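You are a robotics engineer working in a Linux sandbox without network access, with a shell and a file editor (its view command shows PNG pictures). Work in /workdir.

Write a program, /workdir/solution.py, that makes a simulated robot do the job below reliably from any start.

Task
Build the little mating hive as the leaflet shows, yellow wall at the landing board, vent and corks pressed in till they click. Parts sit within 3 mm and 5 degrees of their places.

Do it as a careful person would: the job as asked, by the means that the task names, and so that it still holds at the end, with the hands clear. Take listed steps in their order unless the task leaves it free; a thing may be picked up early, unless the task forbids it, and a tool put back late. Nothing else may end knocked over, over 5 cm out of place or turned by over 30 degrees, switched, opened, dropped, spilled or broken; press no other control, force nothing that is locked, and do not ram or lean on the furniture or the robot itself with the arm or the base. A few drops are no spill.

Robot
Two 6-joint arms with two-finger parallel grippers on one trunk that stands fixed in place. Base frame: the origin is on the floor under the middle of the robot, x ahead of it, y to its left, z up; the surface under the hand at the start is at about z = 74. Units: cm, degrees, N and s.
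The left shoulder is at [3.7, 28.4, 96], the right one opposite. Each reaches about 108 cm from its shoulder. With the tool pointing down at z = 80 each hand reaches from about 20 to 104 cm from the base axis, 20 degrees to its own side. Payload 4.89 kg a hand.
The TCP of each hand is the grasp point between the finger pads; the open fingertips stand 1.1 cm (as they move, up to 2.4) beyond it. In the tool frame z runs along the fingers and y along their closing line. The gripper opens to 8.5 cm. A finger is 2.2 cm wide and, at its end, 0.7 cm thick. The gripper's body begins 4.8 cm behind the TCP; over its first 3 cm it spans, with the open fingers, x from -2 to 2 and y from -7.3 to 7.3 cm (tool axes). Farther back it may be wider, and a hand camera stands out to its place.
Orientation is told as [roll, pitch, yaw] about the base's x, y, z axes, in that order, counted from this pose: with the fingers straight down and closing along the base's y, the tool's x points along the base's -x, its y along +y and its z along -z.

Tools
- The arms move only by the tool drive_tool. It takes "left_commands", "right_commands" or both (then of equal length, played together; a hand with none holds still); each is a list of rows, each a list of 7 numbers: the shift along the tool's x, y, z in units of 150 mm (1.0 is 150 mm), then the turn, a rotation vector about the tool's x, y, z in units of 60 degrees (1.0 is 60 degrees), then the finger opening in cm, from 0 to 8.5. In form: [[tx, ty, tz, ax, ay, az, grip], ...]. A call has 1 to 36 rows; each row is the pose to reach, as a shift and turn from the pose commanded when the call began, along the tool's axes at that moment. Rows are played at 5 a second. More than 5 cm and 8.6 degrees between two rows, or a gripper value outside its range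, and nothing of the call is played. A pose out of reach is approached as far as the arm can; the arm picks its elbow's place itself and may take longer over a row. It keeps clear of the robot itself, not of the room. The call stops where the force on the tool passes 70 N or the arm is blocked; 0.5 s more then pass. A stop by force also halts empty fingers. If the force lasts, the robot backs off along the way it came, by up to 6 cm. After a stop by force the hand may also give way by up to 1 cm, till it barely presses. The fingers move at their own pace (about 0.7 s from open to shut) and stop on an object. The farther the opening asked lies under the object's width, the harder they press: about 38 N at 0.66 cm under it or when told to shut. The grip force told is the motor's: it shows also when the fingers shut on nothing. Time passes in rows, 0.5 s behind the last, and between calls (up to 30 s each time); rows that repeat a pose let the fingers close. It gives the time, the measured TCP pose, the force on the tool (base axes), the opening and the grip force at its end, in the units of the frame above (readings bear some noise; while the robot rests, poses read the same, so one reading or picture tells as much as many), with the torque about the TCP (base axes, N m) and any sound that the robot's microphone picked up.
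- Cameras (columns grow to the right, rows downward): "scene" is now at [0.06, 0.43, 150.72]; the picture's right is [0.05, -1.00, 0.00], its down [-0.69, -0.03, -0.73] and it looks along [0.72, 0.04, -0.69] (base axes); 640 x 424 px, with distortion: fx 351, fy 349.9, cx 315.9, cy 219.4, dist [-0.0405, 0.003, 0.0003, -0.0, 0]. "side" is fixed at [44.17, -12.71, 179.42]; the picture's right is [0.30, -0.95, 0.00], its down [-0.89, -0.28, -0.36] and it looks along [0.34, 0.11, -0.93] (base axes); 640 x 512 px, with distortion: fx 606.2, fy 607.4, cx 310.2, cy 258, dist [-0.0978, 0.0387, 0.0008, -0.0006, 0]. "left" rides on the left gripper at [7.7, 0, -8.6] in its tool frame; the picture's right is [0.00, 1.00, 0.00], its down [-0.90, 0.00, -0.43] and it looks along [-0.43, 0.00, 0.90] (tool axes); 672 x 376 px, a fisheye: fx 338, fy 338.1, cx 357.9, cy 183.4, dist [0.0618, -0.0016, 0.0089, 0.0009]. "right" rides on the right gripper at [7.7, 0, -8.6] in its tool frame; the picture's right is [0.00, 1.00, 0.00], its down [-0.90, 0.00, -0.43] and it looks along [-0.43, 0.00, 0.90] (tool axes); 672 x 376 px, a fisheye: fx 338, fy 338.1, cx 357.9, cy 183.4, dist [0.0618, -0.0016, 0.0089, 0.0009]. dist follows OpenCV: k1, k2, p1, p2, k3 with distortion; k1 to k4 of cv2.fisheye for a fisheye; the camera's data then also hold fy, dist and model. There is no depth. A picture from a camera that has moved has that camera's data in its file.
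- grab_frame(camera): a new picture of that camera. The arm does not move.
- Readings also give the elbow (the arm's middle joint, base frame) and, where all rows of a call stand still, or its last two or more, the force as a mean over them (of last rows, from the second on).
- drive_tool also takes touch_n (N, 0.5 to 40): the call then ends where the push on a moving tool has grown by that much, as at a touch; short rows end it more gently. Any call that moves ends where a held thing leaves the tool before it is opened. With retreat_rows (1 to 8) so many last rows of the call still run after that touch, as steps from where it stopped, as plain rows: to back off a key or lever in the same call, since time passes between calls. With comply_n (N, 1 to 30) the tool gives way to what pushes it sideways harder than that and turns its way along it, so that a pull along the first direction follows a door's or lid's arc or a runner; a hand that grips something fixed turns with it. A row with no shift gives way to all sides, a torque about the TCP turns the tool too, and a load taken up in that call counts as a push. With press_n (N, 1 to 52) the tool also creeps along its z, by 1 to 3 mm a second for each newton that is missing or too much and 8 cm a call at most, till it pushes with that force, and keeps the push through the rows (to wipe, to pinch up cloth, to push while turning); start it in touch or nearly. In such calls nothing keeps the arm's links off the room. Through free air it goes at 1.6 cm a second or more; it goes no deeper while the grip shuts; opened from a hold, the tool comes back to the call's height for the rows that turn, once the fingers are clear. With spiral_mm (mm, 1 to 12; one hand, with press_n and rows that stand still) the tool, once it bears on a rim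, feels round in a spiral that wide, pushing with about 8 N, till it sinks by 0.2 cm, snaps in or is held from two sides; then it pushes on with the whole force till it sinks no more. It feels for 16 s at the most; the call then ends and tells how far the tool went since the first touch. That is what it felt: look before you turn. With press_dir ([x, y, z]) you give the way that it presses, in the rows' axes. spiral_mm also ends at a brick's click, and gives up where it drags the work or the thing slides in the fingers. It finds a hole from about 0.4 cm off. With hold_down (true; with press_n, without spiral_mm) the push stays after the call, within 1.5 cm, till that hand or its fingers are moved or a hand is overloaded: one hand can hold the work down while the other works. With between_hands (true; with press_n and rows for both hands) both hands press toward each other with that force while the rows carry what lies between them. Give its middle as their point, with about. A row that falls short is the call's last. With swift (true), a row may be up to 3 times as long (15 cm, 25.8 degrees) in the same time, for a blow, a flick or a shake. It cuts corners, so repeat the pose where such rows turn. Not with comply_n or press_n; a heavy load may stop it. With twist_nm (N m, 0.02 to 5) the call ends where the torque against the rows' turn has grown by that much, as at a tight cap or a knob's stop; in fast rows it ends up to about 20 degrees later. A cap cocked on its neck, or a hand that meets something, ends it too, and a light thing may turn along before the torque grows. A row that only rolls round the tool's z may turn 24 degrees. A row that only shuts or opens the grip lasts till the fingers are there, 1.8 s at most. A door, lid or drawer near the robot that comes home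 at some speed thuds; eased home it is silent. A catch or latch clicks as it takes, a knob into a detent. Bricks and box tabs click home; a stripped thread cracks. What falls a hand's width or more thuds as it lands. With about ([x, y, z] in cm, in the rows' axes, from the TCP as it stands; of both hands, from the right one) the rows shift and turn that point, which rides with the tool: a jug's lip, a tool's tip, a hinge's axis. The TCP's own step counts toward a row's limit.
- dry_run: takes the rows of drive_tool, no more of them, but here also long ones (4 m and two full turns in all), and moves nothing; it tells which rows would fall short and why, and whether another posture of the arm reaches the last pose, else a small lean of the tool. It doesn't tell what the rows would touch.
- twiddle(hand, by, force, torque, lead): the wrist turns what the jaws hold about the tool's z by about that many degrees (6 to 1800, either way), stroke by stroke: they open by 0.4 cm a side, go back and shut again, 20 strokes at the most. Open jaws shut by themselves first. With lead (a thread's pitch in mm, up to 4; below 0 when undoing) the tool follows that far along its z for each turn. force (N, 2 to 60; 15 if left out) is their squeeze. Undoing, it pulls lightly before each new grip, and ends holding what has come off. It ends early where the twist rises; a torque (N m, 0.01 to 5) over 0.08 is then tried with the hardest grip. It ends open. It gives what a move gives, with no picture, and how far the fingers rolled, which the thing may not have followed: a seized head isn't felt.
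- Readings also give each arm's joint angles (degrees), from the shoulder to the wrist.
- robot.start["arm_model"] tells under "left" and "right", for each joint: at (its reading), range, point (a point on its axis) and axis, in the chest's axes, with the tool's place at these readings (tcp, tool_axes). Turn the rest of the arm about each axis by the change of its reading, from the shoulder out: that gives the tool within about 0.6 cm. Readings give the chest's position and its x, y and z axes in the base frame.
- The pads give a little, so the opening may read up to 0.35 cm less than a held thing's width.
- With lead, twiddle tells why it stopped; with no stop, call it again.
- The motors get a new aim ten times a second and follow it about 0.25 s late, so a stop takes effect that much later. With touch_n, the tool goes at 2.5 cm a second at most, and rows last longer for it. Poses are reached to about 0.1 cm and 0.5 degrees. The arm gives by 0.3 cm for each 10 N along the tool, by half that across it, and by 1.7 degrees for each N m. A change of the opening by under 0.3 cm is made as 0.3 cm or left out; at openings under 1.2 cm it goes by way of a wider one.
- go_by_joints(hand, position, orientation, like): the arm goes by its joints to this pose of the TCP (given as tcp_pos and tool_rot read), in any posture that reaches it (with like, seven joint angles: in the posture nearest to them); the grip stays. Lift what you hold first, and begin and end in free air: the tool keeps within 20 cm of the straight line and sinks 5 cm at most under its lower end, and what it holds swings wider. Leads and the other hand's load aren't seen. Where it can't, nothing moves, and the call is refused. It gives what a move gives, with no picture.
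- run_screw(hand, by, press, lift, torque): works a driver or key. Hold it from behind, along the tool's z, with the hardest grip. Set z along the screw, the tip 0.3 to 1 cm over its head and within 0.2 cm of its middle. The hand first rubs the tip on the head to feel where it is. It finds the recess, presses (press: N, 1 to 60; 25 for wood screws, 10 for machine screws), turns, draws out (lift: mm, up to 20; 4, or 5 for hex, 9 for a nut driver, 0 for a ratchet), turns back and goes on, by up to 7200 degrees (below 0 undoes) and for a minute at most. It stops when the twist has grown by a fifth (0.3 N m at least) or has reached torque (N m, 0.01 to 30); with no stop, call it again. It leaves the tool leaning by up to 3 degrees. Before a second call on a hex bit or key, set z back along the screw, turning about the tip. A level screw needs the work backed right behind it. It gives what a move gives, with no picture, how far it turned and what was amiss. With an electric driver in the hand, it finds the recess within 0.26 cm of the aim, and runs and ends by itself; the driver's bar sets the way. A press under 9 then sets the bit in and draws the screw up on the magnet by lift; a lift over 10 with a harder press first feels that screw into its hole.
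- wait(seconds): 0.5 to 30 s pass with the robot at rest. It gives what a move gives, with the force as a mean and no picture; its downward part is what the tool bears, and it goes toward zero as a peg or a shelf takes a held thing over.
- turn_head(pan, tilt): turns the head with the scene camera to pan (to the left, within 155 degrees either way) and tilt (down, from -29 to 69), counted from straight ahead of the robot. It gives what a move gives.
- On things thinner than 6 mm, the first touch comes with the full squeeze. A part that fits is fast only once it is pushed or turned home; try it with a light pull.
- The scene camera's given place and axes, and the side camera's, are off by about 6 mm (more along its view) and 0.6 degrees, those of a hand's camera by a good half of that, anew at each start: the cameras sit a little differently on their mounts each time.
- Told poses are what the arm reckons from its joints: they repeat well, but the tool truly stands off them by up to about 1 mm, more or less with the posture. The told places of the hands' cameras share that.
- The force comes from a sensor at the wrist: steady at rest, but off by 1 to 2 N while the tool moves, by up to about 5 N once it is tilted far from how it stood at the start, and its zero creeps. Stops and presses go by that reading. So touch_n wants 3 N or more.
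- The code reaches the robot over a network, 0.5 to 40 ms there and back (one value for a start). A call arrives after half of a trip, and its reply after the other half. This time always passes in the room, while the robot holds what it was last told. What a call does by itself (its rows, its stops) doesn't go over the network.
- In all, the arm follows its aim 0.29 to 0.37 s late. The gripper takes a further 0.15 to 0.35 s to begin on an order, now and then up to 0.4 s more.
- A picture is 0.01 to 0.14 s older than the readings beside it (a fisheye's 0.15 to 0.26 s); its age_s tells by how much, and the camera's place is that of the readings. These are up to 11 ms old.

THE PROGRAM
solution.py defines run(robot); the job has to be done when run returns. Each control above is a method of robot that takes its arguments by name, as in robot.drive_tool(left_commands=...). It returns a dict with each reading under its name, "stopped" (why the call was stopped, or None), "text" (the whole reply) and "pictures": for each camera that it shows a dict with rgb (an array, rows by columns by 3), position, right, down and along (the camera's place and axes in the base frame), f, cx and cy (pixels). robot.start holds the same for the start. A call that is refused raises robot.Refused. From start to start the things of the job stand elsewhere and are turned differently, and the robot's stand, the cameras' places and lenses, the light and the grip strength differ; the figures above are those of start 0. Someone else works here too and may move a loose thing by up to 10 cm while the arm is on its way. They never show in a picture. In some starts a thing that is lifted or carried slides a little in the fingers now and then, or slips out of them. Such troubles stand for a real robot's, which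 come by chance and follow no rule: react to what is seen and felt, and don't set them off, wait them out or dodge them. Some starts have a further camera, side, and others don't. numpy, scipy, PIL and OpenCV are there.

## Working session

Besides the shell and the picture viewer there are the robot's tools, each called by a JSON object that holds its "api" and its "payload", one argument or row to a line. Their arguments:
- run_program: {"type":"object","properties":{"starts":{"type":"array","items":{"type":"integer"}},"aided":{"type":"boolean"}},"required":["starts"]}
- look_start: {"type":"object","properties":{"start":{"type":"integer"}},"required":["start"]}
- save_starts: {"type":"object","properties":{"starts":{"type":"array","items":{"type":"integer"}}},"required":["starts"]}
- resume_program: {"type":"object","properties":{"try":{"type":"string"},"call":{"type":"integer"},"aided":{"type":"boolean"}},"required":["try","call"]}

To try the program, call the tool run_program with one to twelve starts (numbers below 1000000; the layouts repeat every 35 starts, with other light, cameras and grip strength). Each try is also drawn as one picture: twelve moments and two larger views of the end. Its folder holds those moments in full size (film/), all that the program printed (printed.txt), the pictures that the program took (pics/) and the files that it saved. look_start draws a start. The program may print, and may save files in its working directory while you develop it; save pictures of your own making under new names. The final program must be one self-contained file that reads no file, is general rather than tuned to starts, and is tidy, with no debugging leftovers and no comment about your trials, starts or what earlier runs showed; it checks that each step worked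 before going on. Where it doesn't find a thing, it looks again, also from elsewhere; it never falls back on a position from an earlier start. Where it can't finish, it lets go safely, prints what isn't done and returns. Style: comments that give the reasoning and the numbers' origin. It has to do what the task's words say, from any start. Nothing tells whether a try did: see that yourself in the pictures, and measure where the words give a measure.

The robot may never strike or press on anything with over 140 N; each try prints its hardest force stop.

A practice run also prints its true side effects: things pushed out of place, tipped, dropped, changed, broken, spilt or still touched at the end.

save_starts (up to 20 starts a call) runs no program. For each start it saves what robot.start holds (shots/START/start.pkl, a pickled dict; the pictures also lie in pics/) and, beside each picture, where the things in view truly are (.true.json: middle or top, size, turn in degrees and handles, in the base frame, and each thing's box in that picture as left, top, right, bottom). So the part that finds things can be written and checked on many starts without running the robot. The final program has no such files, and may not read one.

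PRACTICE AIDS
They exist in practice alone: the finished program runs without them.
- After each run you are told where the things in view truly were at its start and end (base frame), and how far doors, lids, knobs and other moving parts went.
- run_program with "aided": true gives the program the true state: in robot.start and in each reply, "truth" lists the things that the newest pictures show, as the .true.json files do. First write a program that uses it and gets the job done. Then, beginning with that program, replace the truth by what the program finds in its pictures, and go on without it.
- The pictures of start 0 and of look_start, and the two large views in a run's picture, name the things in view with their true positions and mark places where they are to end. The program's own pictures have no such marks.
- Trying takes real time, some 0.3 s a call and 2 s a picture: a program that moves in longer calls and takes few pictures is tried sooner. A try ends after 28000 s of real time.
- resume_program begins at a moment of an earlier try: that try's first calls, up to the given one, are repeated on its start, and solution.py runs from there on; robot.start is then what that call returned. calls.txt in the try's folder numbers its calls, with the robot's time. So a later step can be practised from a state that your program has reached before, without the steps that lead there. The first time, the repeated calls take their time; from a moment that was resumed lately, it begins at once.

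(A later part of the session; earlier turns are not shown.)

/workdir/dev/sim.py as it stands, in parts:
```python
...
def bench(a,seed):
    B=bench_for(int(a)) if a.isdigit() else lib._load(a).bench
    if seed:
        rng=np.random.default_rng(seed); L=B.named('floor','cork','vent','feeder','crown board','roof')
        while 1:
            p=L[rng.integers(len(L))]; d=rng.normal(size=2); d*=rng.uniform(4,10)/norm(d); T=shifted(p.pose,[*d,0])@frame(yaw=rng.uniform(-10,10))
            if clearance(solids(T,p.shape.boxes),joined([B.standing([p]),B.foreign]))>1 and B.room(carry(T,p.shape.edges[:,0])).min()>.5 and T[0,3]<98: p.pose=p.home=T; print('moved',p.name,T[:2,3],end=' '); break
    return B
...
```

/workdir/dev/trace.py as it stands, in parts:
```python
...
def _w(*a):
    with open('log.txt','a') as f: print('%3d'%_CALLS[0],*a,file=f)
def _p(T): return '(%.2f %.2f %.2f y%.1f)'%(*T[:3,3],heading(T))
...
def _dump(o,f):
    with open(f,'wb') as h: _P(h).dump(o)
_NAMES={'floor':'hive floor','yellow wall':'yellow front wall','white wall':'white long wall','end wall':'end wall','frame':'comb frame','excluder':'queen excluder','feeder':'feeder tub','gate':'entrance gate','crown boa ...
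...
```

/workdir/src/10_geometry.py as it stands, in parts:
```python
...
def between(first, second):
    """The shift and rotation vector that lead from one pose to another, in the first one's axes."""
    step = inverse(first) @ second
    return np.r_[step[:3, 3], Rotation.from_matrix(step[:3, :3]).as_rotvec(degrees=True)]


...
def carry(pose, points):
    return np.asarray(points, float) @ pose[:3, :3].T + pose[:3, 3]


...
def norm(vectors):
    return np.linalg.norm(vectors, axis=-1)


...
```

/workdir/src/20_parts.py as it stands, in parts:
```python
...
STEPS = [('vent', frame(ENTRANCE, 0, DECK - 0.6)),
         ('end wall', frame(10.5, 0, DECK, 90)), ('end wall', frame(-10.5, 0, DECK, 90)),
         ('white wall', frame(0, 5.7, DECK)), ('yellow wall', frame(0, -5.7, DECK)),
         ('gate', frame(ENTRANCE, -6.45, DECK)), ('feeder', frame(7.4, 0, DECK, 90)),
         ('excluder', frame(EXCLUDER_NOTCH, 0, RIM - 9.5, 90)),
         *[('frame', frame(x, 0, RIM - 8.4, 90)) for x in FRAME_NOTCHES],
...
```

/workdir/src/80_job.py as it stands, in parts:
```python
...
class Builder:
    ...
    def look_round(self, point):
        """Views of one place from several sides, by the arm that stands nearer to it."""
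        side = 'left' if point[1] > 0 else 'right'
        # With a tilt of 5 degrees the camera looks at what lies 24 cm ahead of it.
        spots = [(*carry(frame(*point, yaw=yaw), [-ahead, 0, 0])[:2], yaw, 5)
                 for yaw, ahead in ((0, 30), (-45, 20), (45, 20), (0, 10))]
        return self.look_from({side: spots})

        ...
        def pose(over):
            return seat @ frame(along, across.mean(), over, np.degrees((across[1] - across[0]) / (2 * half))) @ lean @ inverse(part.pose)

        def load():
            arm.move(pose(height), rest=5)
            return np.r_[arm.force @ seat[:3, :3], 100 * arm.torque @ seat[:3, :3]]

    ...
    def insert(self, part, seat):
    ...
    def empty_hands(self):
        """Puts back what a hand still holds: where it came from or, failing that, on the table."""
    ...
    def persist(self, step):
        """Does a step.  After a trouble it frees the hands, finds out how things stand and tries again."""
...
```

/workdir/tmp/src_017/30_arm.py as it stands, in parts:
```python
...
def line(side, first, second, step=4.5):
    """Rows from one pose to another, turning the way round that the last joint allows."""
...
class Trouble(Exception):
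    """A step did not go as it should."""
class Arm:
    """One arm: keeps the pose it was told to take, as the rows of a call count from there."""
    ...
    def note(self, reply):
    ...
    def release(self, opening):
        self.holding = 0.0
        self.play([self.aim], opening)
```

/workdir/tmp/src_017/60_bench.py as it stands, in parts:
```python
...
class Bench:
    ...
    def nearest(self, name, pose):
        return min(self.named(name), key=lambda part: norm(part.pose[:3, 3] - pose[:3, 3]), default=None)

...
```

```bash
cd /workdir && cat src/40_vision.py src/50_finding.py
```

```text
# ---------------------------------------------------------------- pictures

class View:
    """One picture of a hand's fisheye camera, with the tools' poses at that moment."""

    def __init__(self, arm, picture, arms):
        self.arm, self.gap, self.picture = arm, arm.gap, picture
        self.tools = {each: each.pose for each in arms}
        self.hands = joined([solids(arm.pose, hand_boxes(arm.gap)[:-1])]
                            + [arm_solids(other.side, other.pose, other.gap) for other in arms if other is not arm])
        self.mount = np.zeros(6)            # how this one picture is off, beyond the camera's mount
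        self.image = cv2.GaussianBlur(picture['rgb'].astype(np.float32), (0, 0), 0.6)
        self.told = frame(*picture['position'])
        axes = np.stack([picture['right'], picture['down'], picture['along']], 1)
        self.told[:3, :3] = Rotation.from_matrix(axes).as_matrix()

    def camera(self):
        return self.told @ screw(self.arm.mount + self.mount)

    def pixels(self, points):
        """Projects points that are given in the camera's frame."""
        lens = self.picture
        radius = np.maximum(norm(points[..., :2]), 1e-9)
        angle = np.arctan2(radius, points[..., 2])
        scale = angle * np.polyval([*lens['dist'][::-1], 1], angle ** 2) / radius
        return points[..., :2] * scale[..., None] * [lens['f'], lens['fy']] + [lens['cx'], lens['cy']]

    def project(self, points):
        return self.pixels(carry(inverse(self.camera()), points))

    def inside(self, pixels, margin=6):
        return ((pixels > margin) & (pixels < np.array(self.image.shape[1::-1]) - 1 - margin)).all(-1)

    def rays(self, pixels):
        """The directions in the base frame in which some pixels look."""
        lens = self.picture
        flat = (pixels - [lens['cx'], lens['cy']]) / [lens['f'], lens['fy']]
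        angle = norm(flat)
        for _ in range(5):
            angle = norm(flat) / np.polyval([*lens['dist'][::-1], 1], angle ** 2)
        return np.dstack([unit(flat) * np.sin(angle)[..., None], np.cos(angle)]) @ self.camera()[:3, :3].T

    def depth_map(self, rows):
        """For each pixel, the distance to the nearest of the solids, their outlines widened by a few pixels."""
        height, width = self.image.shape[:2]
        rays = self.rays(np.stack(np.meshgrid(np.arange(1, width, 3), np.arange(1, height, 3)), -1))
        found = depths(self.camera()[:3, 3], rays.reshape(-1, 3), rows).reshape(rays.shape[:2])
        return cv2.resize(cv2.erode(found.astype(np.float32), np.ones((3, 3))), (width, height), interpolation=cv2.INTER_NEAREST)


def sample(image, pixels, method=cv2.INTER_LINEAR):
    return cv2.remap(image, pixels.astype(np.float32), None, method)


def visible_edges(view, part, others):
    """The edge samples of a part that the view shows, each with a weight."""
    pose, eye = part.seen_from(view), view.camera()[:3, 3]
    place, along, one, other = part.shape.edges.transpose(1, 0, 2)
    to_eye = unit(carry(inverse(pose), eye) - place)
    facing = np.stack([dot(to_eye, one), dot(to_eye, other)])
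    points = carry(pose, place)
    index = np.nonzero((facing.max(0) > 0.1) & (abs(dot(to_eye, along)) < 0.93) & view.inside(view.project(points)))[0]
    outside = carry(pose, place + 0.07 * (one + other))
    index = index[~hidden(eye, outside[index], joined([solids(pose, part.shape.opaque), others]))]
    # An outline shows better than a crease between two faces of one colour.
    return part.shape.edges[index], np.where(facing.min(0)[index] < 0, 1.0, 0.5)


def measure_edges(view, pose, edges, reach):
    """Looks across each edge sample for the nearest clear change of colour, up to reach pixels away.

    Gives the offsets found, their contrasts, the samples' places in the camera's frame and by how
    many pixels an offset changes for each cm that such a place moves.
    """
    relative = inverse(view.camera()) @ pose
    place = carry(relative, edges[:, 0])
    along = edges[:, 1] @ relative[:3, :3].T
    across = unit(np.cross(place, along))
    pixel = view.pixels(place)
    tangent = unit(view.pixels(place + 0.01 * along) - pixel)
    normal = tangent[:, ::-1] * [1, -1]
    slope = across * dot(view.pixels(place + 0.01 * across) - pixel, normal)[:, None] / 0.01
    steps = np.arange(-reach - 1, reach + 1.01, 0.5)
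    track = pixel[:, None] + steps[:, None] * normal[:, None]
    profile = sum(sample(view.image, track + k * tangent[:, None], cv2.INTER_CUBIC) for k in (-1.5, 0, 1.5)) / 3
    change = np.sqrt(np.mean((profile[:, 2:] - profile[:, :-2]) ** 2, 2))
    before, here, after = change[:, :-2], change[:, 1:-1], change[:, 2:]
    peaks = np.where((here > before) & (here >= after), here, 0)
    best = (np.arange(len(pixel)), (peaks * np.exp(-(steps[2:-2] / reach) ** 2)).argmax(1))
    offset = steps[2:-2][best[1]] + np.clip(
        0.25 * (before - after)[best] / np.minimum((before - 2 * here + after)[best], -1e-6), -0.25, 0.25)
    # A camera's blur spreads light into the dark, so a clear edge shows 0.3 pixels toward its dark side.
    first, last = (profile.mean(2)[best[0], np.clip(best[1] + 2 + k, 0, len(steps) - 1)] for k in (-4, 4))
    return offset - 0.3 * np.clip(3 * (first - last) / (first + last + 1), -1, 1), peaks[best], place, slope


def doubt(*sizes, about=np.eye(4)):
    """How far off a pose may be: three shifts and three turns, along the axes of a frame within the part."""
    axes, lever = about[:3, :3], np.radians(np.cross(about[:3, 3], about[:3, :3].T).T)
    return np.block([[axes, lever], [0 * axes, axes]]) * sizes


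STANDING = doubt(0.7, 0.7, 0.05, 0.05, 0.05, 5.0)
EXACT = doubt(*[0.005] * 6)
MOUNT_DOUBT = doubt(0.3, 0.3, 0.3, 0.25, 0.25, 0.25)        # a camera on its mount, as the task gives it


def fit(views, doubts, scenery, cameras=(), reaches=(6, 4, 2.5, 1.5), means=None):
    """Moves parts until their edges lie on the pictures' edges: robust least squares, coarse to fine.

    doubts maps each part to how far off its present pose (or the one in means) may be.  scenery(view, part)
    gives the solids that may hide it.  The mounts of the given cameras (arms or single views) are fitted as well.
    """
    parts = list(doubts)
    starts = means or [part.pose for part in parts]
    spreads = block_diag(*doubts.values(), *[MOUNT_DOUBT] * len(cameras))
    prior = inverse(spreads @ spreads.T)
    sights = []
    for view, (slot, part) in itertools.product(views, enumerate(parts)):
        if part.name != 'pads' or part.arm is view.arm:
            edges, weights = visible_edges(view, part, scenery(view, part))
            if len(edges):
                sights.append((view, slot, edges, weights))
    if not sights:
        for part in parts:
            part.support = part.hits = 0.0
        return
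    for reach in reaches:
        terms = []
        for view, slot, edges, weights in sights:
            pose = parts[slot].seen_from(view)
            offset, contrast, place, slope = measure_edges(view, pose, edges, reach)
            own = slope @ (inverse(view.camera()) @ pose)[:3, :3]
            rows, columns = np.hstack([own, np.radians(np.cross(edges[:, 0], own))]), np.arange(6) + 6 * slot
            for index, camera in enumerate(cameras, len(parts)):
                if camera in (view, view.arm):
                    rows = np.hstack([rows, -slope, -np.radians(np.cross(place, slope))])
                    columns = np.r_[columns, np.arange(6) + 6 * index]
            terms.append((rows, columns, offset, weights * np.clip((contrast - 2) / 12, 0, 1)))
        moved = np.concatenate([between(start, part.pose) for start, part in zip(starts, parts)] + [each.mount for each in cameras])
        step = np.zeros(len(prior))
        for _ in range(6):
            normal, pull = prior.copy(), -prior @ moved
            for rows, columns, offset, weight in terms:
                weighted = rows.T * weight / (1 + ((offset - rows @ step[columns]) / (0.3 * reach)) ** 2)
                normal[np.ix_(columns, columns)] += weighted @ rows
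                pull[columns] += weighted @ offset
            step = np.linalg.solve(normal, pull)
        for part, motion in zip(parts, step.reshape(-1, 6)):
            part.pose = part.pose @ screw(motion)
        for camera, motion in zip(cameras, step.reshape(-1, 6)[len(parts):]):
            camera.mount = camera.mount + motion
    found, expected = np.zeros((2, len(parts)))
    for (_, slot, _, weights), (rows, columns, offset, weight) in zip(sights, terms):
        found[slot] += weight @ np.exp(-(offset - rows @ step[columns]) ** 2)
        expected[slot] += weights.sum()
    for part, hits, total in zip(parts, found, expected):
        part.support, part.hits = hits / (total + 10), hits             # a handful of samples proves nothing


# ---------------------------------------------------------------- finding things

def pads(arm, gap):
    """The open pads as a part: those of their edges that stand out clearly in the arm's own camera."""
    inner, tip = gap / 2 - 0.045, fingertip(gap) + 0.055
    shape = Shape(mirrored(-1.1, 1.1, inner, inner + 0.69, tip - 3.85, tip, xs=(1,)), spacing=0.15)
    (x, y, z), way = shape.edges[:, 0].T, abs(shape.edges[:, 1]).argmax(1)
    inside = abs(y) < inner + 0.1
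    shape.edges = shape.edges[(way == 2) & (z < tip - 0.45) & ((x < 0) == inside)
                              | (way == 0) & (abs(x) < 0.6) & (z > tip - 0.1) & inside
                              | (way == 1) & (x > 0) & (z < tip - 1) & ~inside]
    return Part('pads', np.eye(4), shape, arm)


def slants(image, blur):
    """The direction of the colour change at each pixel as cosine and sine of twice its angle.

    Their length levels off at 1 for clear edges, so that no single strong edge outweighs the rest.
    """
    across, down = (cv2.Sobel(image, cv2.CV_32F, *order, scale=1 / 8) for order in ((1, 0), (0, 1)))
    parts = cv2.GaussianBlur(np.dstack([dot(across, across) - dot(down, down), 2 * dot(across, down)]), (0, 0), blur)
    return parts / (norm(parts) + 100)[..., None]


def contrasts(view, directions, poses, edges):
    """For each pose of a body, at how many of its edge samples the colour changes right across the edge."""
    relative = inverse(view.camera()) @ poses
    place = edges[:, 0] @ relative[:, :3, :3].transpose(0, 2, 1) + relative[:, None, :3, 3]
    pixel = view.pixels(place)
    tangent = unit(view.pixels(place + 0.01 * edges[:, 1] @ relative[:, :3, :3].transpose(0, 2, 1)) - pixel)
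    seen = sample(directions, pixel)
    return -np.sum(seen[..., 0] * (tangent[..., 0] ** 2 - tangent[..., 1] ** 2) + seen[..., 1] * 2 * tangent.prod(-1), 1)


def locate(views, part, spread, scenery, tries=4000):
    """Like fit, for one part that may be farther off than its edges lie apart: tries many poses first."""
    poses = screws(np.random.default_rng(0).uniform(-1, 1, (tries, 6)) @ spread.T)
    scores = np.zeros(len(poses))
    for view in views:
        edges, _ = visible_edges(view, part, scenery(view, part))
        if len(edges):
            stride = 1 + len(edges) * len(views) // 200
            scores += stride * contrasts(view, slants(view.image, 1.5), part.seen_from(view) @ poses, edges[::stride])
    start, results = part.pose, []
    for pose in [np.eye(4), *poses[np.argsort(-scores)[:4]]]:
        part.pose = start @ pose
        fit(views, {part: spread}, scenery, means=[start])
        results.append((part.support, part.hits, part.pose))
    part.support, part.hits, part.pose = max(results, key=lambda result: result[0] * result[1])


def find_mount(arm, views):
    """Finds how the camera sits on its mount from where its own fingers show.

    The fingers stand still in all pictures, so the mean picture shows them against a blur.
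    """
    fingers, steps = pads(arm, views[0].gap), np.arange(-1.1, 1.11, 0.1)
    shifts = np.array(list(itertools.product(steps, repeat=3)))
    poses = shifted(np.tile(views[0].tools[arm], (len(shifts), 1, 1)), -shifts @ views[0].told[:3, :3].T)
    arm.mount = np.zeros(6)
    scores = contrasts(views[0], slants(np.mean([view.image for view in views], 0), 1.0), poses, fingers.shape.edges)
    # A pad has several parallel edges, so the fit starts from a number of good shifts that lie apart.
    results = []
    for _ in range(10):
        start = shifts[scores.argmax()]
        scores[norm(shifts - start) < 0.25] = -np.inf
        arm.mount = np.r_[start, 0, 0, 0]
        fit(views, {fingers: EXACT}, lambda view, part: joined([]), [arm], reaches=(3, 2, 1.5, 1.5))
        results.append((fingers.support, arm.mount))
    fingers.support, arm.mount = max(results, key=lambda result: result[0])
    return fingers


# Ranges of log(red / green) and log(green / blue), both counted from the table's, and of brightness.
COLOURS = {
    'table': ((-0.08, 0.2), (-0.1, 0.2), (40, 145)), 'pale': ((-0.5, -0.07), (-0.5, 0.1), (110, 255)),
    'yellow': ((-0.45, 0.05), (0.18, 2.0), (90, 255)), 'green': ((-1.3, -0.5), (-0.25, 0.4), (30, 255)),
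    'blue': ((-1.2, -0.35), (-1.2, -0.5), (30, 255)),
}
PAINT = {'yellow wall': 'yellow', 'excluder': 'green', 'vent': 'blue'}      # all other parts are pale on top
CELL = 0.3                                  # a chart's cell


def hues(image):
    return -np.diff(np.log(image + 8), axis=-1)


def find_cast(views):
    """The table's hue in a camera: it is the brown that fills most of a picture from above."""
    pixels = np.vstack([view.image[::4, ::4].reshape(-1, 3) for view in views])
    brown = ((hues(pixels) > 0.15) & (hues(pixels) < 0.7)).all(1) & (pixels.mean(1) < 140)
    return np.median(hues(pixels[brown]), 0)


def likeness(image, colour, cast):
    """1 where a pixel has the colour, fading to 0 just outside its ranges."""
    values = *np.moveaxis(hues(image) - cast, -1, 0), image.mean(-1)
    beyond = [np.maximum(low - value, value - high) / soft
              for value, (low, high), soft in zip(values, COLOURS[colour], (0.06, 0.15, 30))]
    return np.clip(1 - np.max(beyond, 0), 0, 1)


class Chart:
    """What some views show on level planes.  What truly lies in a plane shows alike in all of them."""

    def __init__(self, views, low, high, covers):
        self.views = views
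        self.cells = np.stack(np.meshgrid(*(np.arange(a, b, CELL) for a, b in zip(low, high))), -1)
        self.depth_maps = [view.depth_map(covers(view)) for view in views]
        self.layers = {}

    def projections(self, height):
        """Each view's picture laid onto the plane, with a weight that prefers near, steep views."""
        points = np.dstack([self.cells, np.full(self.cells.shape[:2], height)])
        for view, depth_map in zip(self.views, self.depth_maps):
            pixels, sight = view.project(points), view.camera()[:3, 3] - points
            clear = view.inside(pixels) & (sample(depth_map, pixels, cv2.INTER_NEAREST) > norm(sight) - 0.4)
            weight = clear * np.clip(unit(sight)[..., 2] * 25 / norm(sight), 0, 1) ** 2
            yield view, sample(cv2.GaussianBlur(view.image, (0, 0), 0.8), pixels), weight.astype(np.float32)

    def layer(self, height, colour):
        """Edge directions (two channels) and the colour's likeness in one plane."""
        key = round(height, 1), colour
        if key not in self.layers:
            total, weights = 0, 0.02
            for view, image, weight in self.projections(height):
                total = total + np.dstack([slants(image, 0.6), likeness(image, colour, view.arm.cast)]) * weight[..., None]
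                weights = weights + weight
            self.layers[key] = np.ascontiguousarray(np.moveaxis(total, -1, 0) / weights, np.float32)
        return self.layers[key]

    def candidates(self, shape, colour, rest):
        """Scores and poses at which a shape's upper faces fit, best first.  rest is its pose at x = y = yaw = 0."""
        place = carry(rest, shape.edges[:, 0])
        along, one, other = (shape.edges[:, k] @ rest[:3, :3].T for k in (1, 2, 3))
        upper = np.nonzero((np.maximum(one[:, 2], other[:, 2]) > 0.9)
                           & ~hidden(np.array([0, 0, 1e3]), place + 0.07 * (one + other), solids(rest, shape.opaque)))[0]
        upper = upper[np.unique(np.linspace(0, len(upper) - 1, 70).astype(int))]
        place, along, outward = place[upper], along[upper], (one + other)[upper]
        radius, place[:, 2] = norm(place[:, :2]).max(), place[:, 2].round(1)
        border = int((radius + 2) / CELL) + 2
        layers = {z: np.pad(self.layer(z, tint), ((0, 0), (border, border), (border, border)))
                  for z, tint in [(z, colour) for z in np.unique(place[:, 2])] + [(TABLE, 'table')]}
        rows, columns = self.cells.shape[:2]

        def window(point, channel):
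            column, row = np.round(point[:2] / CELL).astype(int) + border
            return layers[point[2].round(1)][channel, row:row + rows, column:column + columns]

        # Much looks like a small part; the true one has the table round it.
        ring = [carry(frame(z=TABLE, yaw=angle), [radius + 1.5, 0, 0]) for angle in range(0, 360, 20)]
        apart = 0.3 + 0.7 * np.mean([window(point, 2) for point in ring], 0) if radius < 4 else 1
        found = []
        # Neighbouring yaws move the part's far end by two cells; a round part needs one yaw.
        yaws = 1 if shape.round and rest[2, 2] > 0.9 else max(72, int(np.pi * radius / CELL))
        for yaw in np.linspace(0, 360, yaws, endpoint=False):
            turn = frame(yaw=yaw)
            edge, tint = np.zeros((2, rows, columns), np.float32)
            for point, way, out in zip(carry(turn, place), carry(turn, along), carry(turn, outward)):
                cv2.scaleAdd(window(point, 0), way[1] ** 2 - way[0] ** 2, edge, edge)
                cv2.scaleAdd(window(point, 1), -2 * way[0] * way[1], edge, edge)
                tint += window(point - out * [0.25, 0.25, 0], 2)
            score = apart * edge * tint / len(place) ** 2
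            peaks = np.argwhere((score == cv2.dilate(score, np.ones((5, 5)))) & (score > 0.4 * score.max()) & (score > 0.03))
            found += [(score[row, column], *self.cells[row, column], yaw) for row, column in peaks]
        tried = []
        for score, x, y, yaw in sorted(found, reverse=True)[:3000]:
            if all(np.hypot(x - a, y - b) > 1.5 or abs(wrap(yaw - c)) > 25 for a, b, c in tried):
                tried.append((x, y, yaw))
                yield score, frame(x, y, 0, yaw) @ rest
```

```bash
cd /workdir && ls shots/0/pics shots/7/pics; cat dev/trace.py; cat dev/lib.py; cat dev/x_slide.py; cat dev/build.py; cat dev/evalfind.py; cat dev/sim.py
```

```text
shots/0/pics:
000_left.json
000_left.png
000_left.true.json
000_right.json
000_right.png
000_right.true.json
000_scene.json
000_scene.png
000_scene.true.json
000_side.json
000_side.png
000_side.true.json

shots/7/pics:
000_left.json
000_left.png
000_left.true.json
000_right.json
000_right.png
000_right.true.json
000_scene.json
000_scene.png
000_scene.true.json
000_side.json
000_side.png
000_side.true.json
import time as _time, pickle as _pickle, traceback as _tb, io as _io
np.set_printoptions(suppress=True,linewidth=200,precision=2)
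LOG=[]; _N=[0]; _T0=_time.time(); _CALLS=[0]; _TRUTH=[None]
def _w(*a):
    with open('log.txt','a') as f: print('%3d'%_CALLS[0],*a,file=f)
def _p(T): return '(%.2f %.2f %.2f y%.1f)'%(*T[:3,3],heading(T))
_CL=('Builder','Arm','Bench','Part','Shape','View','Grip','Plan')
class _P(_pickle.Pickler):
    def persistent_id(s,o):
        if isinstance(o,type) and o.__name__ in _CL: return ('class',o.__name__)
        if isinstance(o,_Robot): return ('robot',)
        if isinstance(o,Shape):
            for k,v in SHAPES.items():
                if v is o: return ('shape',k)
        if isinstance(o,np.ndarray) and o.ndim==3 and o.shape[0]>300 and o.shape[2]==3 and o.shape[1]>300:
            return ('png',cv2.imencode('.png',o)[1].tobytes()) if o.dtype==np.uint8 else ('none',)
def _load(f,robot=None):
    class U(_pickle.Unpickler):
        def persistent_load(s,p):
            return {'class':lambda:globals()[p[1]],'robot':lambda:robot,'shape':lambda:SHAPES[p[1]],'none':lambda:None,
                    'png':lambda:cv2.imdecode(np.frombuffer(p[1],np.uint8),1)}[p[0]]()
    return U(open(f,'rb')).load()
def _dump(o,f):
    with open(f,'wb') as h: _P(h).dump(o)
_NAMES={'floor':'hive floor','yellow wall':'yellow front wall','white wall':'white long wall','end wall':'end wall','frame':'comb frame','excluder':'queen excluder','feeder':'feeder tub','gate':'entrance gate','crown board':'crown board','roof':'hive roof','vent':'vent insert','cork':'cork stopper'}
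def _truth(name,T):
    th=_TRUTH[0]
    if not th: return ''
    th=th['things'] if isinstance(th,dict) else th
    sh=SHAPES[name]; c=carry(T,(sh.low+sh.high)/2)
    if name=='floor': c=carry(T,[0,-1.5,6.9])
    ts=[t for t in th if t.get('name')==_NAMES[name]]
    if not ts: return 'no truth'
    t=min(ts,key=lambda t:norm(np.array(t['centre'])-c))
    return 'TRUE-est %s yaw %.1f tilt %s (est %.1f) z %s'%(T[:3,:3].T@(np.array(t['centre'])-c),(t['yaw']-heading(T)+45)%90-45,t.get('tilt'),np.degrees(np.arccos(min(1,T[2,2]))),t['foot_top_z'])
def TRACE(kind,B,*a):
    if kind=='sight':
        views,part,before=a; view=views[0]; _N[0]+=1
        _w('  sight#%d'%_CALLS[0],part.name,'held' if part.arm else '','sup %.2f hits %d'%(part.support,part.hits)+' +'*(len(views)>1),between(before,part.pose),_truth(part.name,part.seen_from(view)))
        _dump((B,views,part,before),'v%03d_%s.pkl'%(_CALLS[0],part.name.replace(' ','_')))
    elif kind=='surveyed': _dump(B,'surveyed.pkl'); _w('SURVEY',[x.mount for x in B.arms.values()],['%s %.2f'%(p.name[:4],p.support) for p in B.bench.parts])
    elif kind=='off seat':
        th=_TRUTH[0]; th=th and (th['things'] if isinstance(th,dict) else th); name,seat=STEPS[B.built]; e=''
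        fl=[t for t in th or [] if t['name']=='hive floor']; ts=[t for t in th or [] if t['name']==_NAMES[name]]
        if fl and ts:
            F=frame(*fl[0]['centre'],fl[0]['yaw'])@frame(0,1.5,-6.9); sh=SHAPES[name]; c=carry(seat,(sh.low+sh.high)/2)
            t=min(ts,key=lambda t:norm(carry(inverse(F),t['centre'])-c)); e='TRUE %s yaw %.1f tilt %s'%(carry(inverse(F),t['centre'])-c,(t['yaw']-fl[0]['yaw']+45)%90-45,t.get('tilt'))
        _w('   off seat %.2f'%a[0],name,e)
    elif kind=='views': _dump((B,*a),'views%03d.pkl'%_CALLS[0])
    elif kind=='step': _dump(B,'ck%03d.pkl'%_CALLS[0]); _w('STEP',*a,'t=%.0f'%(_time.time()-_T0))
    elif kind=='plan':
        part,plan=a; g=plan.grip.pose
        _w('PLAN',part.name,_p(part.pose),plan.side,'grip',g[:3,3],'tilt %.0f'%np.degrees(np.arcsin(g[2,0])),'drop',plan.drop,'cost %.1f'%plan.cost)
    elif kind=='site': _w('SITE',_p(a[0]),[p.name for p in a[1]])
    elif kind=='text': _w('  ',[l for l in a[0].text.split('\n') if not any(k in l for k in('tcp_pos','joint','elbow','chest','head','torque','rot')) and not l.startswith('left_' if a[0].side=='right' else 'right_')])
    else: _w('  ',kind,*[round(float(x),2) if isinstance(x,(float,np.floating)) else x for x in a])
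class _Robot:
    def __init__(s,r): s.r=r; s.start=r.start; s.Refused=r.Refused
    def __getattr__(s,k):
        def call(**kw):
            _CALLS[0]+=1; out=getattr(s.r,k)(**kw)
            if out.get('truth'): _TRUTH[0]=out['truth']
            with open('replies.txt','a') as f: print(_CALLS[0],k,{a:(len(b) if 'commands' in a else b) for a,b in kw.items()},out['text'].replace('\n',' | '),file=f)
            snd=[l for l in out['text'].split('\n') if any(w in l.lower() for w in('sound','click','thud','heard'))]
            if snd: _w('   SOUND',[x[:160] for x in snd])
            if out.get('stopped') and 'changed by' not in str(out['stopped']): _w('   STOP',out['stopped'])
            return out
        return call
_run=run; _Builder=Builder
def run(robot):
    global Builder
    robot=_Robot(robot)
    if RESUME:
        B=_load(RESUME,robot); _CALLS[0]=int(RESUME[-7:-4]) if RESUME[-8]=='k' else int(RESUME[-8:-4])
        _Builder.__new__=lambda cls,*a: B if a and a[0] is robot else object.__new__(cls)
        _Builder.__init__=lambda s,r: None
    try: _run(robot)
    except Exception: _w(_tb.format_exc()); print(_tb.format_exc()[-600:])
    _w('END t=%.0f'%(_time.time()-_T0))
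import sys,glob,json,pickle,time
sys.path.insert(0,'/workdir/dev')
for _f in sorted(glob.glob('/workdir/src/*.py')): exec(compile(open(_f).read(),_f,'exec'),globals())
from mont import mont
np.set_printoptions(suppress=True,linewidth=200,precision=2)
class FakeArm:
    def __init__(s,side): s.side=side; s.mount=np.zeros(6)
def survey_views(run):
    log=pickle.load(open(f'/workdir/runs/{run}/log.pkl','rb')); fs=sorted(glob.glob(f'/workdir/runs/{run}/pics/*.png')); fs=[f for f in fs if '/000_' not in f]
    arms={s:FakeArm(s) for s in('left','right')}; V=[]
    for (side,p,pose,gap,truth),f in zip(log,fs):
        a=arms[side]; a.pose=pose; a.gap=gap; p['rgb']=cv2.imread(f)[:,:,::-1].copy(); V.append(View(a,p))
    return V,arms
NAMES={'hive floor':('floor',0),'yellow front wall':('yellow wall',0),'white long wall':('white wall',0),'end wall':('end wall',90),'comb frame':('frame',90),'queen excluder':('excluder',90),'feeder tub':('feeder',90),'entrance gate':('gate',0),'crown board':('crown board',0),'hive roof':('roof',0),'vent insert':('vent',0),'cork stopper':('cork',0)}
def truth_parts(things):
    o=[]
    for t in things:
        n,dy=NAMES[t['name']]; T=frame(t['centre'][0],t['centre'][1],t['foot_top_z'][0],t['yaw']+dy)
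        if n=='floor': T=T@frame(0,1.5,0)
        if n=='yellow wall': T=T@frame(0,.4,0)
        o.append(Part(n,T))
    return o
LAY=pickle.load(open('/workdir/tmp/lay.pkl','rb'))
def overlay(view,parts,z=2,scenery=None,extra=(),crop=False,col=(0,0,255)):
    im=cv2.resize(view.picture['rgb'][:,:,::-1],None,fx=z,fy=z,interpolation=cv2.INTER_CUBIC); U=[]
    for p in parts:
        e,w=visible_edges(view,p,scenery(view,p) if scenery else view.hands)
        for u in view.project(carry(p.seen_from(view),e[:,0])) if len(e) else []:
            cv2.circle(im,tuple(np.round(((u+.5)*z-.5)*8).astype(int)),6,col,-1,cv2.LINE_AA,3); U.append(u)
    for T,bx in extra:
        for u in view.project(carry(T,Shape(bx).edges[:,0])): cv2.circle(im,tuple(np.round(((u+.5)*z-.5)*8).astype(int).clip(-99999,99999)),5,(0,255,0),-1,cv2.LINE_AA,3)
    if crop and U:
        U=np.array(U); a=np.maximum((U.min(0)-15)*z,0).astype(int); b=((U.max(0)+15)*z).astype(int); im=im[a[1]:b[1],a[0]:b[0]]
    return im
LOG=[]
def bench_for(s):
    import os
    for f in sorted(glob.glob(f'/workdir/runs/*_start{s}/surveyed.pkl'))[-1:]: return _load(f).bench
    if os.path.exists(f'/workdir/tmp/bench{s}.pkl'):
        B=pickle.load(open(f'/workdir/tmp/bench{s}.pkl','rb'))
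        for p in B.parts: p.home,p.grip,p.clicked=p.pose,None,False
        return B
    B=Bench(); B.parts=truth_parts(LAY[s]); g=B.named('gate')[0].pose[:2,3]-[65.2,-9]
    for p in B.parts:
        if p.name in RACKS: B.racks[p]=solids(p.pose,RACKS[p.name])
    c=np.stack(np.meshgrid(*(np.arange(a,b,CELL) for a,b in zip(*AREA))),-1)
    B.margins=np.clip(np.minimum(c[...,0]-56.9-g[0],54+g[1]-c[...,1]),0,None)
    B.foreign=solids(np.eye(4),[box(100+g[0],112,-1+g[1],35+g[1],74,102),box(99+g[0],112,-70+g[1],-35+g[1],74,102)])
    rng=np.random.default_rng(s)
    while 1:
        p=Part('cork',frame(rng.uniform(61,72)+g[0],rng.uniform(-20,35)+g[1],74))
        if clearance(p.solids(),B.standing(),5)>4: B.parts.append(p); return B
_t=open('/workdir/dev/trace.py').read(); exec(_t[:_t.index('_run=run')],globals())
def TRACE(*a): pass
def fixview(view,B=None):
    view.image=cv2.GaussianBlur(view.picture['rgb'].astype(np.float32),(0,0),0.6)
    if not hasattr(view,'tools'): view.tools={view.arm:view.tool}; view.hands=solids(view.tool,hand_boxes(view.gap)[:-1]); view.mount=np.zeros(6)
    view.tool=view.tools[view.arm]; return view
def loadv(f,many=False):
    B,views,part,before=_load(f); views=[fixview(v) for v in (views if isinstance(views,list) else [views])]
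    return B,views if many else views[0],part,before
def run_views(run,first=0,last=9999,gap=8.53):
    """Views from a run's pics folder (tool pose from the camera's told pose)."""
    import re
    s=int(run.split('start')[-1]); arms={k:FakeArm(k) for k in SIDES}; nom={}; V=[]
    def pic(f):
        p=json.load(open(f)); p['rgb']=cv2.imread(f[:-4]+'png')[:,:,::-1].copy(); return p
    ck=sorted(glob.glob(f'/workdir/runs/{run}/ck*.pkl'))
    for k,a in arms.items():
        a.pose,a.gap=np.eye(4),gap; t=View(a,pic(f'/workdir/runs/{run}/pics/000_{k}.json'),[a]).told
        st=pickle.load(open(f'/workdir/shots/{s}/start.pkl','rb')); r=st[k+'_tool_rot']
        nom[k]=inverse(frame(*st[k+'_tcp_pos'],r[2],r[1],r[0])@DOWN)@t
    for f in sorted(glob.glob(f'/workdir/runs/{run}/pics/*.json')):
        n,k=re.search(r'(\d+)_(\w+)\.json',f).groups()
        if int(n)>max(first,0) and int(n)<=last and k in arms:
            a=arms[k]; a.pose=View(a,pic(f),[a]).told@inverse(nom[k]); v=View(a,pic(f),[a]); v.tool=a.pose; v.n=int(n); V.append(v)
    return V,arms
_rng=np.random.default_rng(int(_time.time()*1000)%100000); _grasp=Arm.grasp
def _g(s,width):
    if width in(1.0,0.6,1.7) and _rng.random()<0.55:
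        deep=3.2 if width==1.0 and s.opening==3.0 else 1.1
        up=_rng.uniform(0,0.75)*deep; a=_rng.uniform(-1,1)*(14 if up>1.6 else 4)
        _w('INDUCED up %.2f turn %.1f'%(up,a)); s.move(raised(s.aim,up)@screw([0,0,0,0,a,0]),step=.5,rest=3)
    return _grasp(s,width)
Arm.grasp=_g
"""dev: concatenates src/*.py (and optionally dev tails; a .pkl argument is a checkpoint to resume) into solution.py"""
import sys,glob,os
def source(*args):
    ck=[os.path.abspath(a) for a in args if a.endswith('.pkl')]; tails=[a for a in args if a.endswith('.py')]
    s=''.join(open(f).read() for f in sorted(glob.glob('/workdir/src/*.py')))
    if tails: return s+'\n\nRESUME=%r\n'%(ck[0] if ck else None)+''.join('\n\n'+open(t).read() for t in tails)
    return ''.join(l for l in s.splitlines(True) if not l.strip().startswith(('TRACE(','LOG.append(')))
if __name__=='__main__':
    s=source(*sys.argv[1:]); compile(s,'solution.py','exec'); open('/workdir/solution.py','w').write(s); print(len(s.splitlines()),'lines')
"""Runs the general finder on saved search views: evalfind.py run:viewsNNN[:extra picture range]"""
from lib import *
import lib,re
def load(spec):
    run,n=spec.split(':')[:2]; B,views,part=lib._load(f'runs/{run}/views{n}.pkl')[:3]
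    views=[fixview(v) for v in views]
    if spec.count(':')>1:
        V,arms=run_views(run,int(n),int(n)+17)
        for v in V: v.arm=B.arms[v.arm.side]; v.tools={v.arm:v.tool}
        views+=V
    for p in [*B.bench.parts,part]:
        if p.name!='floor': p.shape=SHAPES[p.name]
    B.bench.racks={p:solids(p.home,RACKS[p.name]) for p in B.bench.racks}
    return B,views,part
if __name__=='__main__':
  ims=[]
  for spec in sys.argv[1:]:
    B,views,part=load(spec); t=time.time(); c=part.pose[:2,3]
    S=Space(B.bench,views,c-22,c+22,PAINT.get(part.name,'pale')); t1=time.time()-t
    C=S.candidates(part.shape); t2=time.time()-t
    print(spec,part.name,len(views),'t %.0f %.0f'%(t1,t2)); seen=[]; R=[]
    for sc,T in C:
        m=carry(T,(part.shape.low+part.shape.high)/2)
        if any(norm(m-a)<1 and abs(T[:3,1]@b)>.95 for a,b in seen): continue
        seen.append((m,T[:3,1])); p=Part(part.name,T)
        fit(views,{p:doubt(.5,.5,.5,4,4,4)},B.bench.scenery)
        print('   %.3f'%sc,m,'up',T[:3,2],'-> sup %.2f hits %d'%(p.support,p.hits),carry(p.pose,(part.shape.low+part.shape.high)/2),p.pose[:3,2],'clear %.2f'%clearance(solids(p.pose,p.shape.opaque),B.bench.obstacles())); R.append(p)
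        if len(seen)==6: break
    p=max(R,key=lambda p:p.support*p.hits**.5); ims.append(np.hstack([cv2.resize(overlay(v,[p],z=3,scenery=B.bench.scenery,crop=True),(380,300)) for v in views[:4]]))
  cv2.imwrite('tmp/g1.png',np.vstack(ims))
"""dev: planning-only simulation (perfect perception), python dev/sim.py LAYOUT|ckfile [seed]"""
from lib import *
import lib
class SimArm(Arm):
    def __init__(s,side,B):
        s.side,s.B=side,B; s.holding=0.; s.heard=set(); s.aim=s.pose=tool(55,25 if side=='left' else -25,108); s.opening=s.gap=8.5; s.stopped=s.force=None
    def play(s,poses,opening=None,**o):
        if opening is not None: s.opening=s.gap=opening
        for p in poses:
            d=between(s.aim,p); assert norm(d[:3])<5 and norm(d[3:])<8.6,d
            if spare_reach(s.side,p)<-.45: s.B.notes.append('REACH %.1f'%spare_reach(s.side,p))
            s.aim=s.pose=p
        if 'press_n' in o: s.heard.add('snap')
        return True
    def grasp(s,w): s.holding=s.gap=w; return True
class Sim(Builder):
    def __init__(s,bench):
        s.bench=bench; s.arms={k:SimArm(k,s) for k in SIDES}; s.hive=bench.named('floor')[0]; s.built=0; s.astray=[]; s.notes=[]
    def look(s,arm): return None
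    def look_at_hive(s,arms,covered):
        if len(arms)<2: s.notes.append('NOWATCH%d'%s.built)
        return []
    def confirm(s,*a): pass
    def check_hold(s,*a): pass
    def recheck(s): raise SystemError
    def seat_pose(s,v,n,seat): return s.hive.pose@seat
    def lower(s,arm,goal): arm.move(goal); return 0
    def feel_in(s,arm,seat,e,drop=0,lean=None): arm.move(raised(seat,drop)@inverse(s.held(arm).pose)); return True
    def take(s,part,plan):
        g=plan.grip.pose; t=np.degrees(np.arccos(-g[2,2]))
        if s.built>=len(STEPS) or STEPS[s.built][0]!=part.name or t>20 or plan.drop or plan.cost>3: s.notes.append('%s:%s%.0f%s/%.1f'%(part.name[:5],plan.side[0],t,' d%.1f'%plan.drop if plan.drop else '',plan.cost))
        return Builder.take(s,part,plan)
def bench(a,seed):
    B=bench_for(int(a)) if a.isdigit() else lib._load(a).bench
    if seed:
        rng=np.random.default_rng(seed); L=B.named('floor','cork','vent','feeder','crown board','roof')
        while 1:
            p=L[rng.integers(len(L))]; d=rng.normal(size=2); d*=rng.uniform(4,10)/norm(d); T=shifted(p.pose,[*d,0])@frame(yaw=rng.uniform(-10,10))
            if clearance(solids(T,p.shape.boxes),joined([B.standing([p]),B.foreign]))>1 and B.room(carry(T,p.shape.edges[:,0])).min()>.5 and T[0,3]<98: p.pose=p.home=T; print('moved',p.name,T[:2,3],end=' '); break
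    return B
if __name__=='__main__':
  seed=int(sys.argv[1])
  for a in sys.argv[2:]:
    S=Sim(bench(a,seed and seed+int(a))); t=time.time()
    try:
        S.site_floor(); t1=time.time()-t; S.notes.append('site '+lib._p(S.hive.pose)+' %.0fs'%t1)
        while S.built<len(STEPS): S.build_in()
        S.finish(); r='ok'
    except Trouble as e: r='FAIL '+str(e)
    print(a,r,'%.0fs'%(time.time()-t),*S.notes,flush=True)
```

View /workdir/start0/pics/000_side.png

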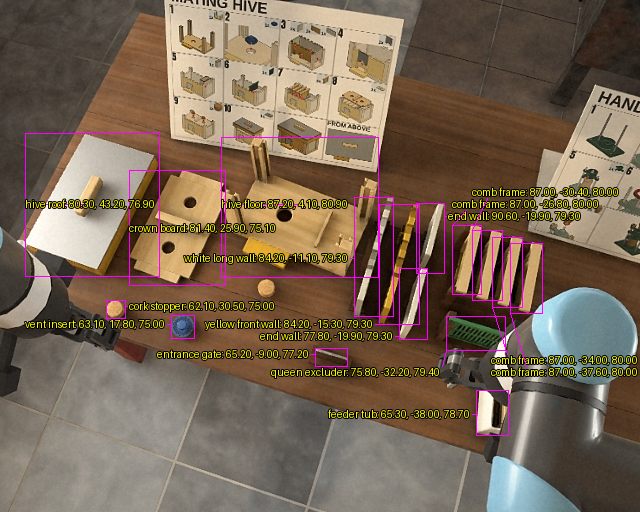

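```bash
cd /workdir && cat > dev/x_drop.py <<'EOF'
# dev only: lets the held part go after 6..16 cm of carry. DROP_P: chance per take, DROP_NAMES: parts, DROP_MAX per part
DROP_P=globals().get('DROP_P',0.4); DROP_NAMES=globals().get('DROP_NAMES'); DROP_MAX=globals().get('DROP_MAX',1); DROP_RANGE=globals().get('DROP_RANGE',(6,16))
_rng=np.random.default_rng(int(_time.time()*1000)%100000); _grasp0,_play0,_take0=Arm.grasp,Arm.play,Builder.take; _DUE={}; _CUR=[None]; _DONE={}
def _take(s,part,plan):
    _CUR[0]=part; return _take0(s,part,plan)
def _grasp(s,width):
    ok=_grasp0(s,width); p=_CUR[0]; _DUE.pop(s.side,None)
    if ok and (not DROP_NAMES or p.name in DROP_NAMES) and _DONE.get(id(p),0)<DROP_MAX:
        _DONE[id(p)]=_DONE.get(id(p),0)+1
        if _rng.random()<DROP_P: _DUE[s.side]=_rng.uniform(*DROP_RANGE)
    return ok
def _play(s,poses,opening=None,**o):
    if s.holding and s.side in _DUE and not o:
        run=np.cumsum(norm(np.diff([p[:3,3] for p in [s.aim,*poses]],axis=0)))
        if run[-1]>_DUE[s.side]:
            k=int(np.argmax(run>_DUE[s.side])); w=s.holding; s.holding=0.0; _w('INDUCED DROP',_CUR[0].name,'due %.1f'%_DUE.pop(s.side))
            use=poses[:k+3]; use+=[use[-1]]*(k+5-len(use))
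            rows=[between(s.aim,p) for p in use]
            cmd=[[*map(float,r[:3]/15),*map(float,r[3:]/60),0.0 if i<k else min(8.5,w+.8)] for i,r in enumerate(rows)]
            s.note(s.robot.drive_tool(**{s.side+'_commands':cmd})); s.aim=s.pose if s.stopped else use[-1]
            _play0(s,[s.aim],0)
            if s.gap>w-.35: s.holding=s.gap; _w('  still held'); return _play0(s,line(s.side,s.aim,poses[-1],2.0))
            raise Trouble('the part slipped out of the %s hand'%s.side)
        _DUE[s.side]-=run[-1]
    return _play0(s,poses,opening,**o)
Builder.take,Arm.grasp,Arm.play=_take,_grasp,_play
EOF
cat > dev/x_collect.py <<'EOF'
# dev only: drop every part, take pictures, go on
DROP_P=1.0
def _build(s):
    s.persist(s.survey); DROP=globals(); DROP['DROP_P']=0; s.persist(s.site_floor); DROP['DROP_P']=1
    while s.built<len(STEPS):
        name,seat=STEPS[s.built]; part=s.bench.nearest(name,s.hive.pose@seat)
        try:
            if part: s.insert(part,seat)
            _w('NOT DROPPED',name)
        except Trouble as e:
            _w('TR',e)
            try:
                if part.arm and not part.arm.holding:
                    s.empty_hands(); s.astray.clear(); views=s.look_round(part.pose[:2,3]); th=_TRUTH[0]; th=th['things'] if isinstance(th,dict) else th
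                    _dump((s,views,part,th),'views%03d.pkl'%_CALLS[0])
                    _w('FELL',name,'home',_p(part.home),'lost at',_p(part.pose),[(t['centre'],t.get('tilt'),t['foot_top_z']) for t in th if t['name']==_NAMES[name] and (t.get('tilt') or name not in('frame','end wall'))])
                elif part.arm: part.arm.release(part.grip.release); part.arm=None
            except Trouble as e: _w('TR2',e)
        if part in s.bench.parts: s.bench.parts.remove(part)
        s.built+=1
Builder.build=_build
EOF
./py dev/build.py dev/trace.py dev/x_drop.py dev/x_collect.py; python3 -c "
import json;print(json.dumps(json.load(open('/workdir/shots/0/pics/000_side.true.json')))[:1500])"; python3 - <<'EOF'
import pickle
s=pickle.load(open('/workdir/shots/0/start.pkl','rb')); print(s['arm_model']['right'])
EOF
```

```text
1990 lines
{"time_s": 0.0, "things": [{"name": "hive floor", "centre": [87.2, 4.1, 80.9], "size": [23.2, 16.6, 13.8], "yaw": -96.0, "tilt": 0, "foot_top_z": [74.0, 87.8], "box": [221, 137, 378, 277]}, {"name": "yellow front wall", "centre": [84.2, -15.3, 79.3], "size": [19.7, 1.8, 9.6], "yaw": 180.0, "tilt": 0, "foot_top_z": [74.5, 84.1], "box": [379, 204, 419, 324]}, {"name": "white long wall", "centre": [84.2, -11.1, 79.3], "size": [19.7, 1.0, 9.6], "yaw": -180.0, "tilt": 0, "foot_top_z": [74.5, 84.1], "box": [354, 197, 393, 316]}, {"name": "end wall", "centre": [77.8, -19.9, 79.3], "size": [1.0, 10.1, 9.6], "yaw": -90.0, "tilt": 0, "foot_top_z": [74.5, 84.1], "box": [399, 268, 427, 339]}, {"name": "end wall", "centre": [90.6, -19.9, 79.3], "size": [1.0, 10.1, 9.6], "yaw": -90.0, "tilt": 0, "foot_top_z": [74.5, 84.1], "box": [416, 203, 444, 273]}, {"name": "comb frame", "centre": [87.0, -26.8, 80.0], "size": [1.7, 12.4, 8.4], "yaw": -90.0, "tilt": 0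, "foot_top_z": [75.8, 84.2], "box": [452, 225, 481, 294]}, {"name": "comb frame", "centre": [87.0, -30.4, 80.0], "size": [1.7, 12.4, 8.4], "yaw": -90.0, "tilt": 0, "foot_top_z": [75.8, 84.2], "box": [472, 230, 502, 300]}, {"name": "comb frame", "centre": [87.0, -34.0, 80.0], "size": [1.7, 12.4, 8.4], "yaw": -90.0, "tilt": 0, "foot_top_z": [75.8, 84.2], "box": [492, 237, 522, 307]}, {"name": "comb frame", "centre": [87.0, -37.6, 80.0], "size": [1.7, 12.4, 8.4], "yaw": -90.0, "tilt": 0, "foot_top_z": [75.8, 84.2], "box": [510, 243, 542, 313]
{'at': [-1.03, 8.97, 0.0, 92.81, 101.78, 89.99, -1.02], 'range': [[-170.0, 170.0], [-95.0, 112.0], [0.0, 0.0], [2.0, 164.0], [-66.0, 273.0], [-170.0, 170.0], [-175.0, 175.0]], 'point': [[6.0, -42.0, 0.0], [6.25, -28.2, 0.0], [6.25, -28.2, 0.0], [12.64, -41.42, 41.98], [51.0, -42.11, 33.98], [51.23, -29.41, 33.98], [61.23, -29.59, 23.98]], 'axis': [[0.0, 0.0, 1.0], [0.0181, 0.9998, 0.0], [0.0, 0.0, 0.0], [0.0181, 0.9998, 0.0], [-0.0181, -0.9998, 0.0], [-0.9998, 0.0181, 0.0], [0.0, 0.0001, -1.0]], 'slides': [False, False, False, False, False, False, False], 'tcp': [61.23, -29.59, 9.77], 'tool_axes': [[-1.0, 0.0002, 0.0], [0.0002, 1.0, 0.0001], [0.0, 0.0001, -1.0]]}
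```

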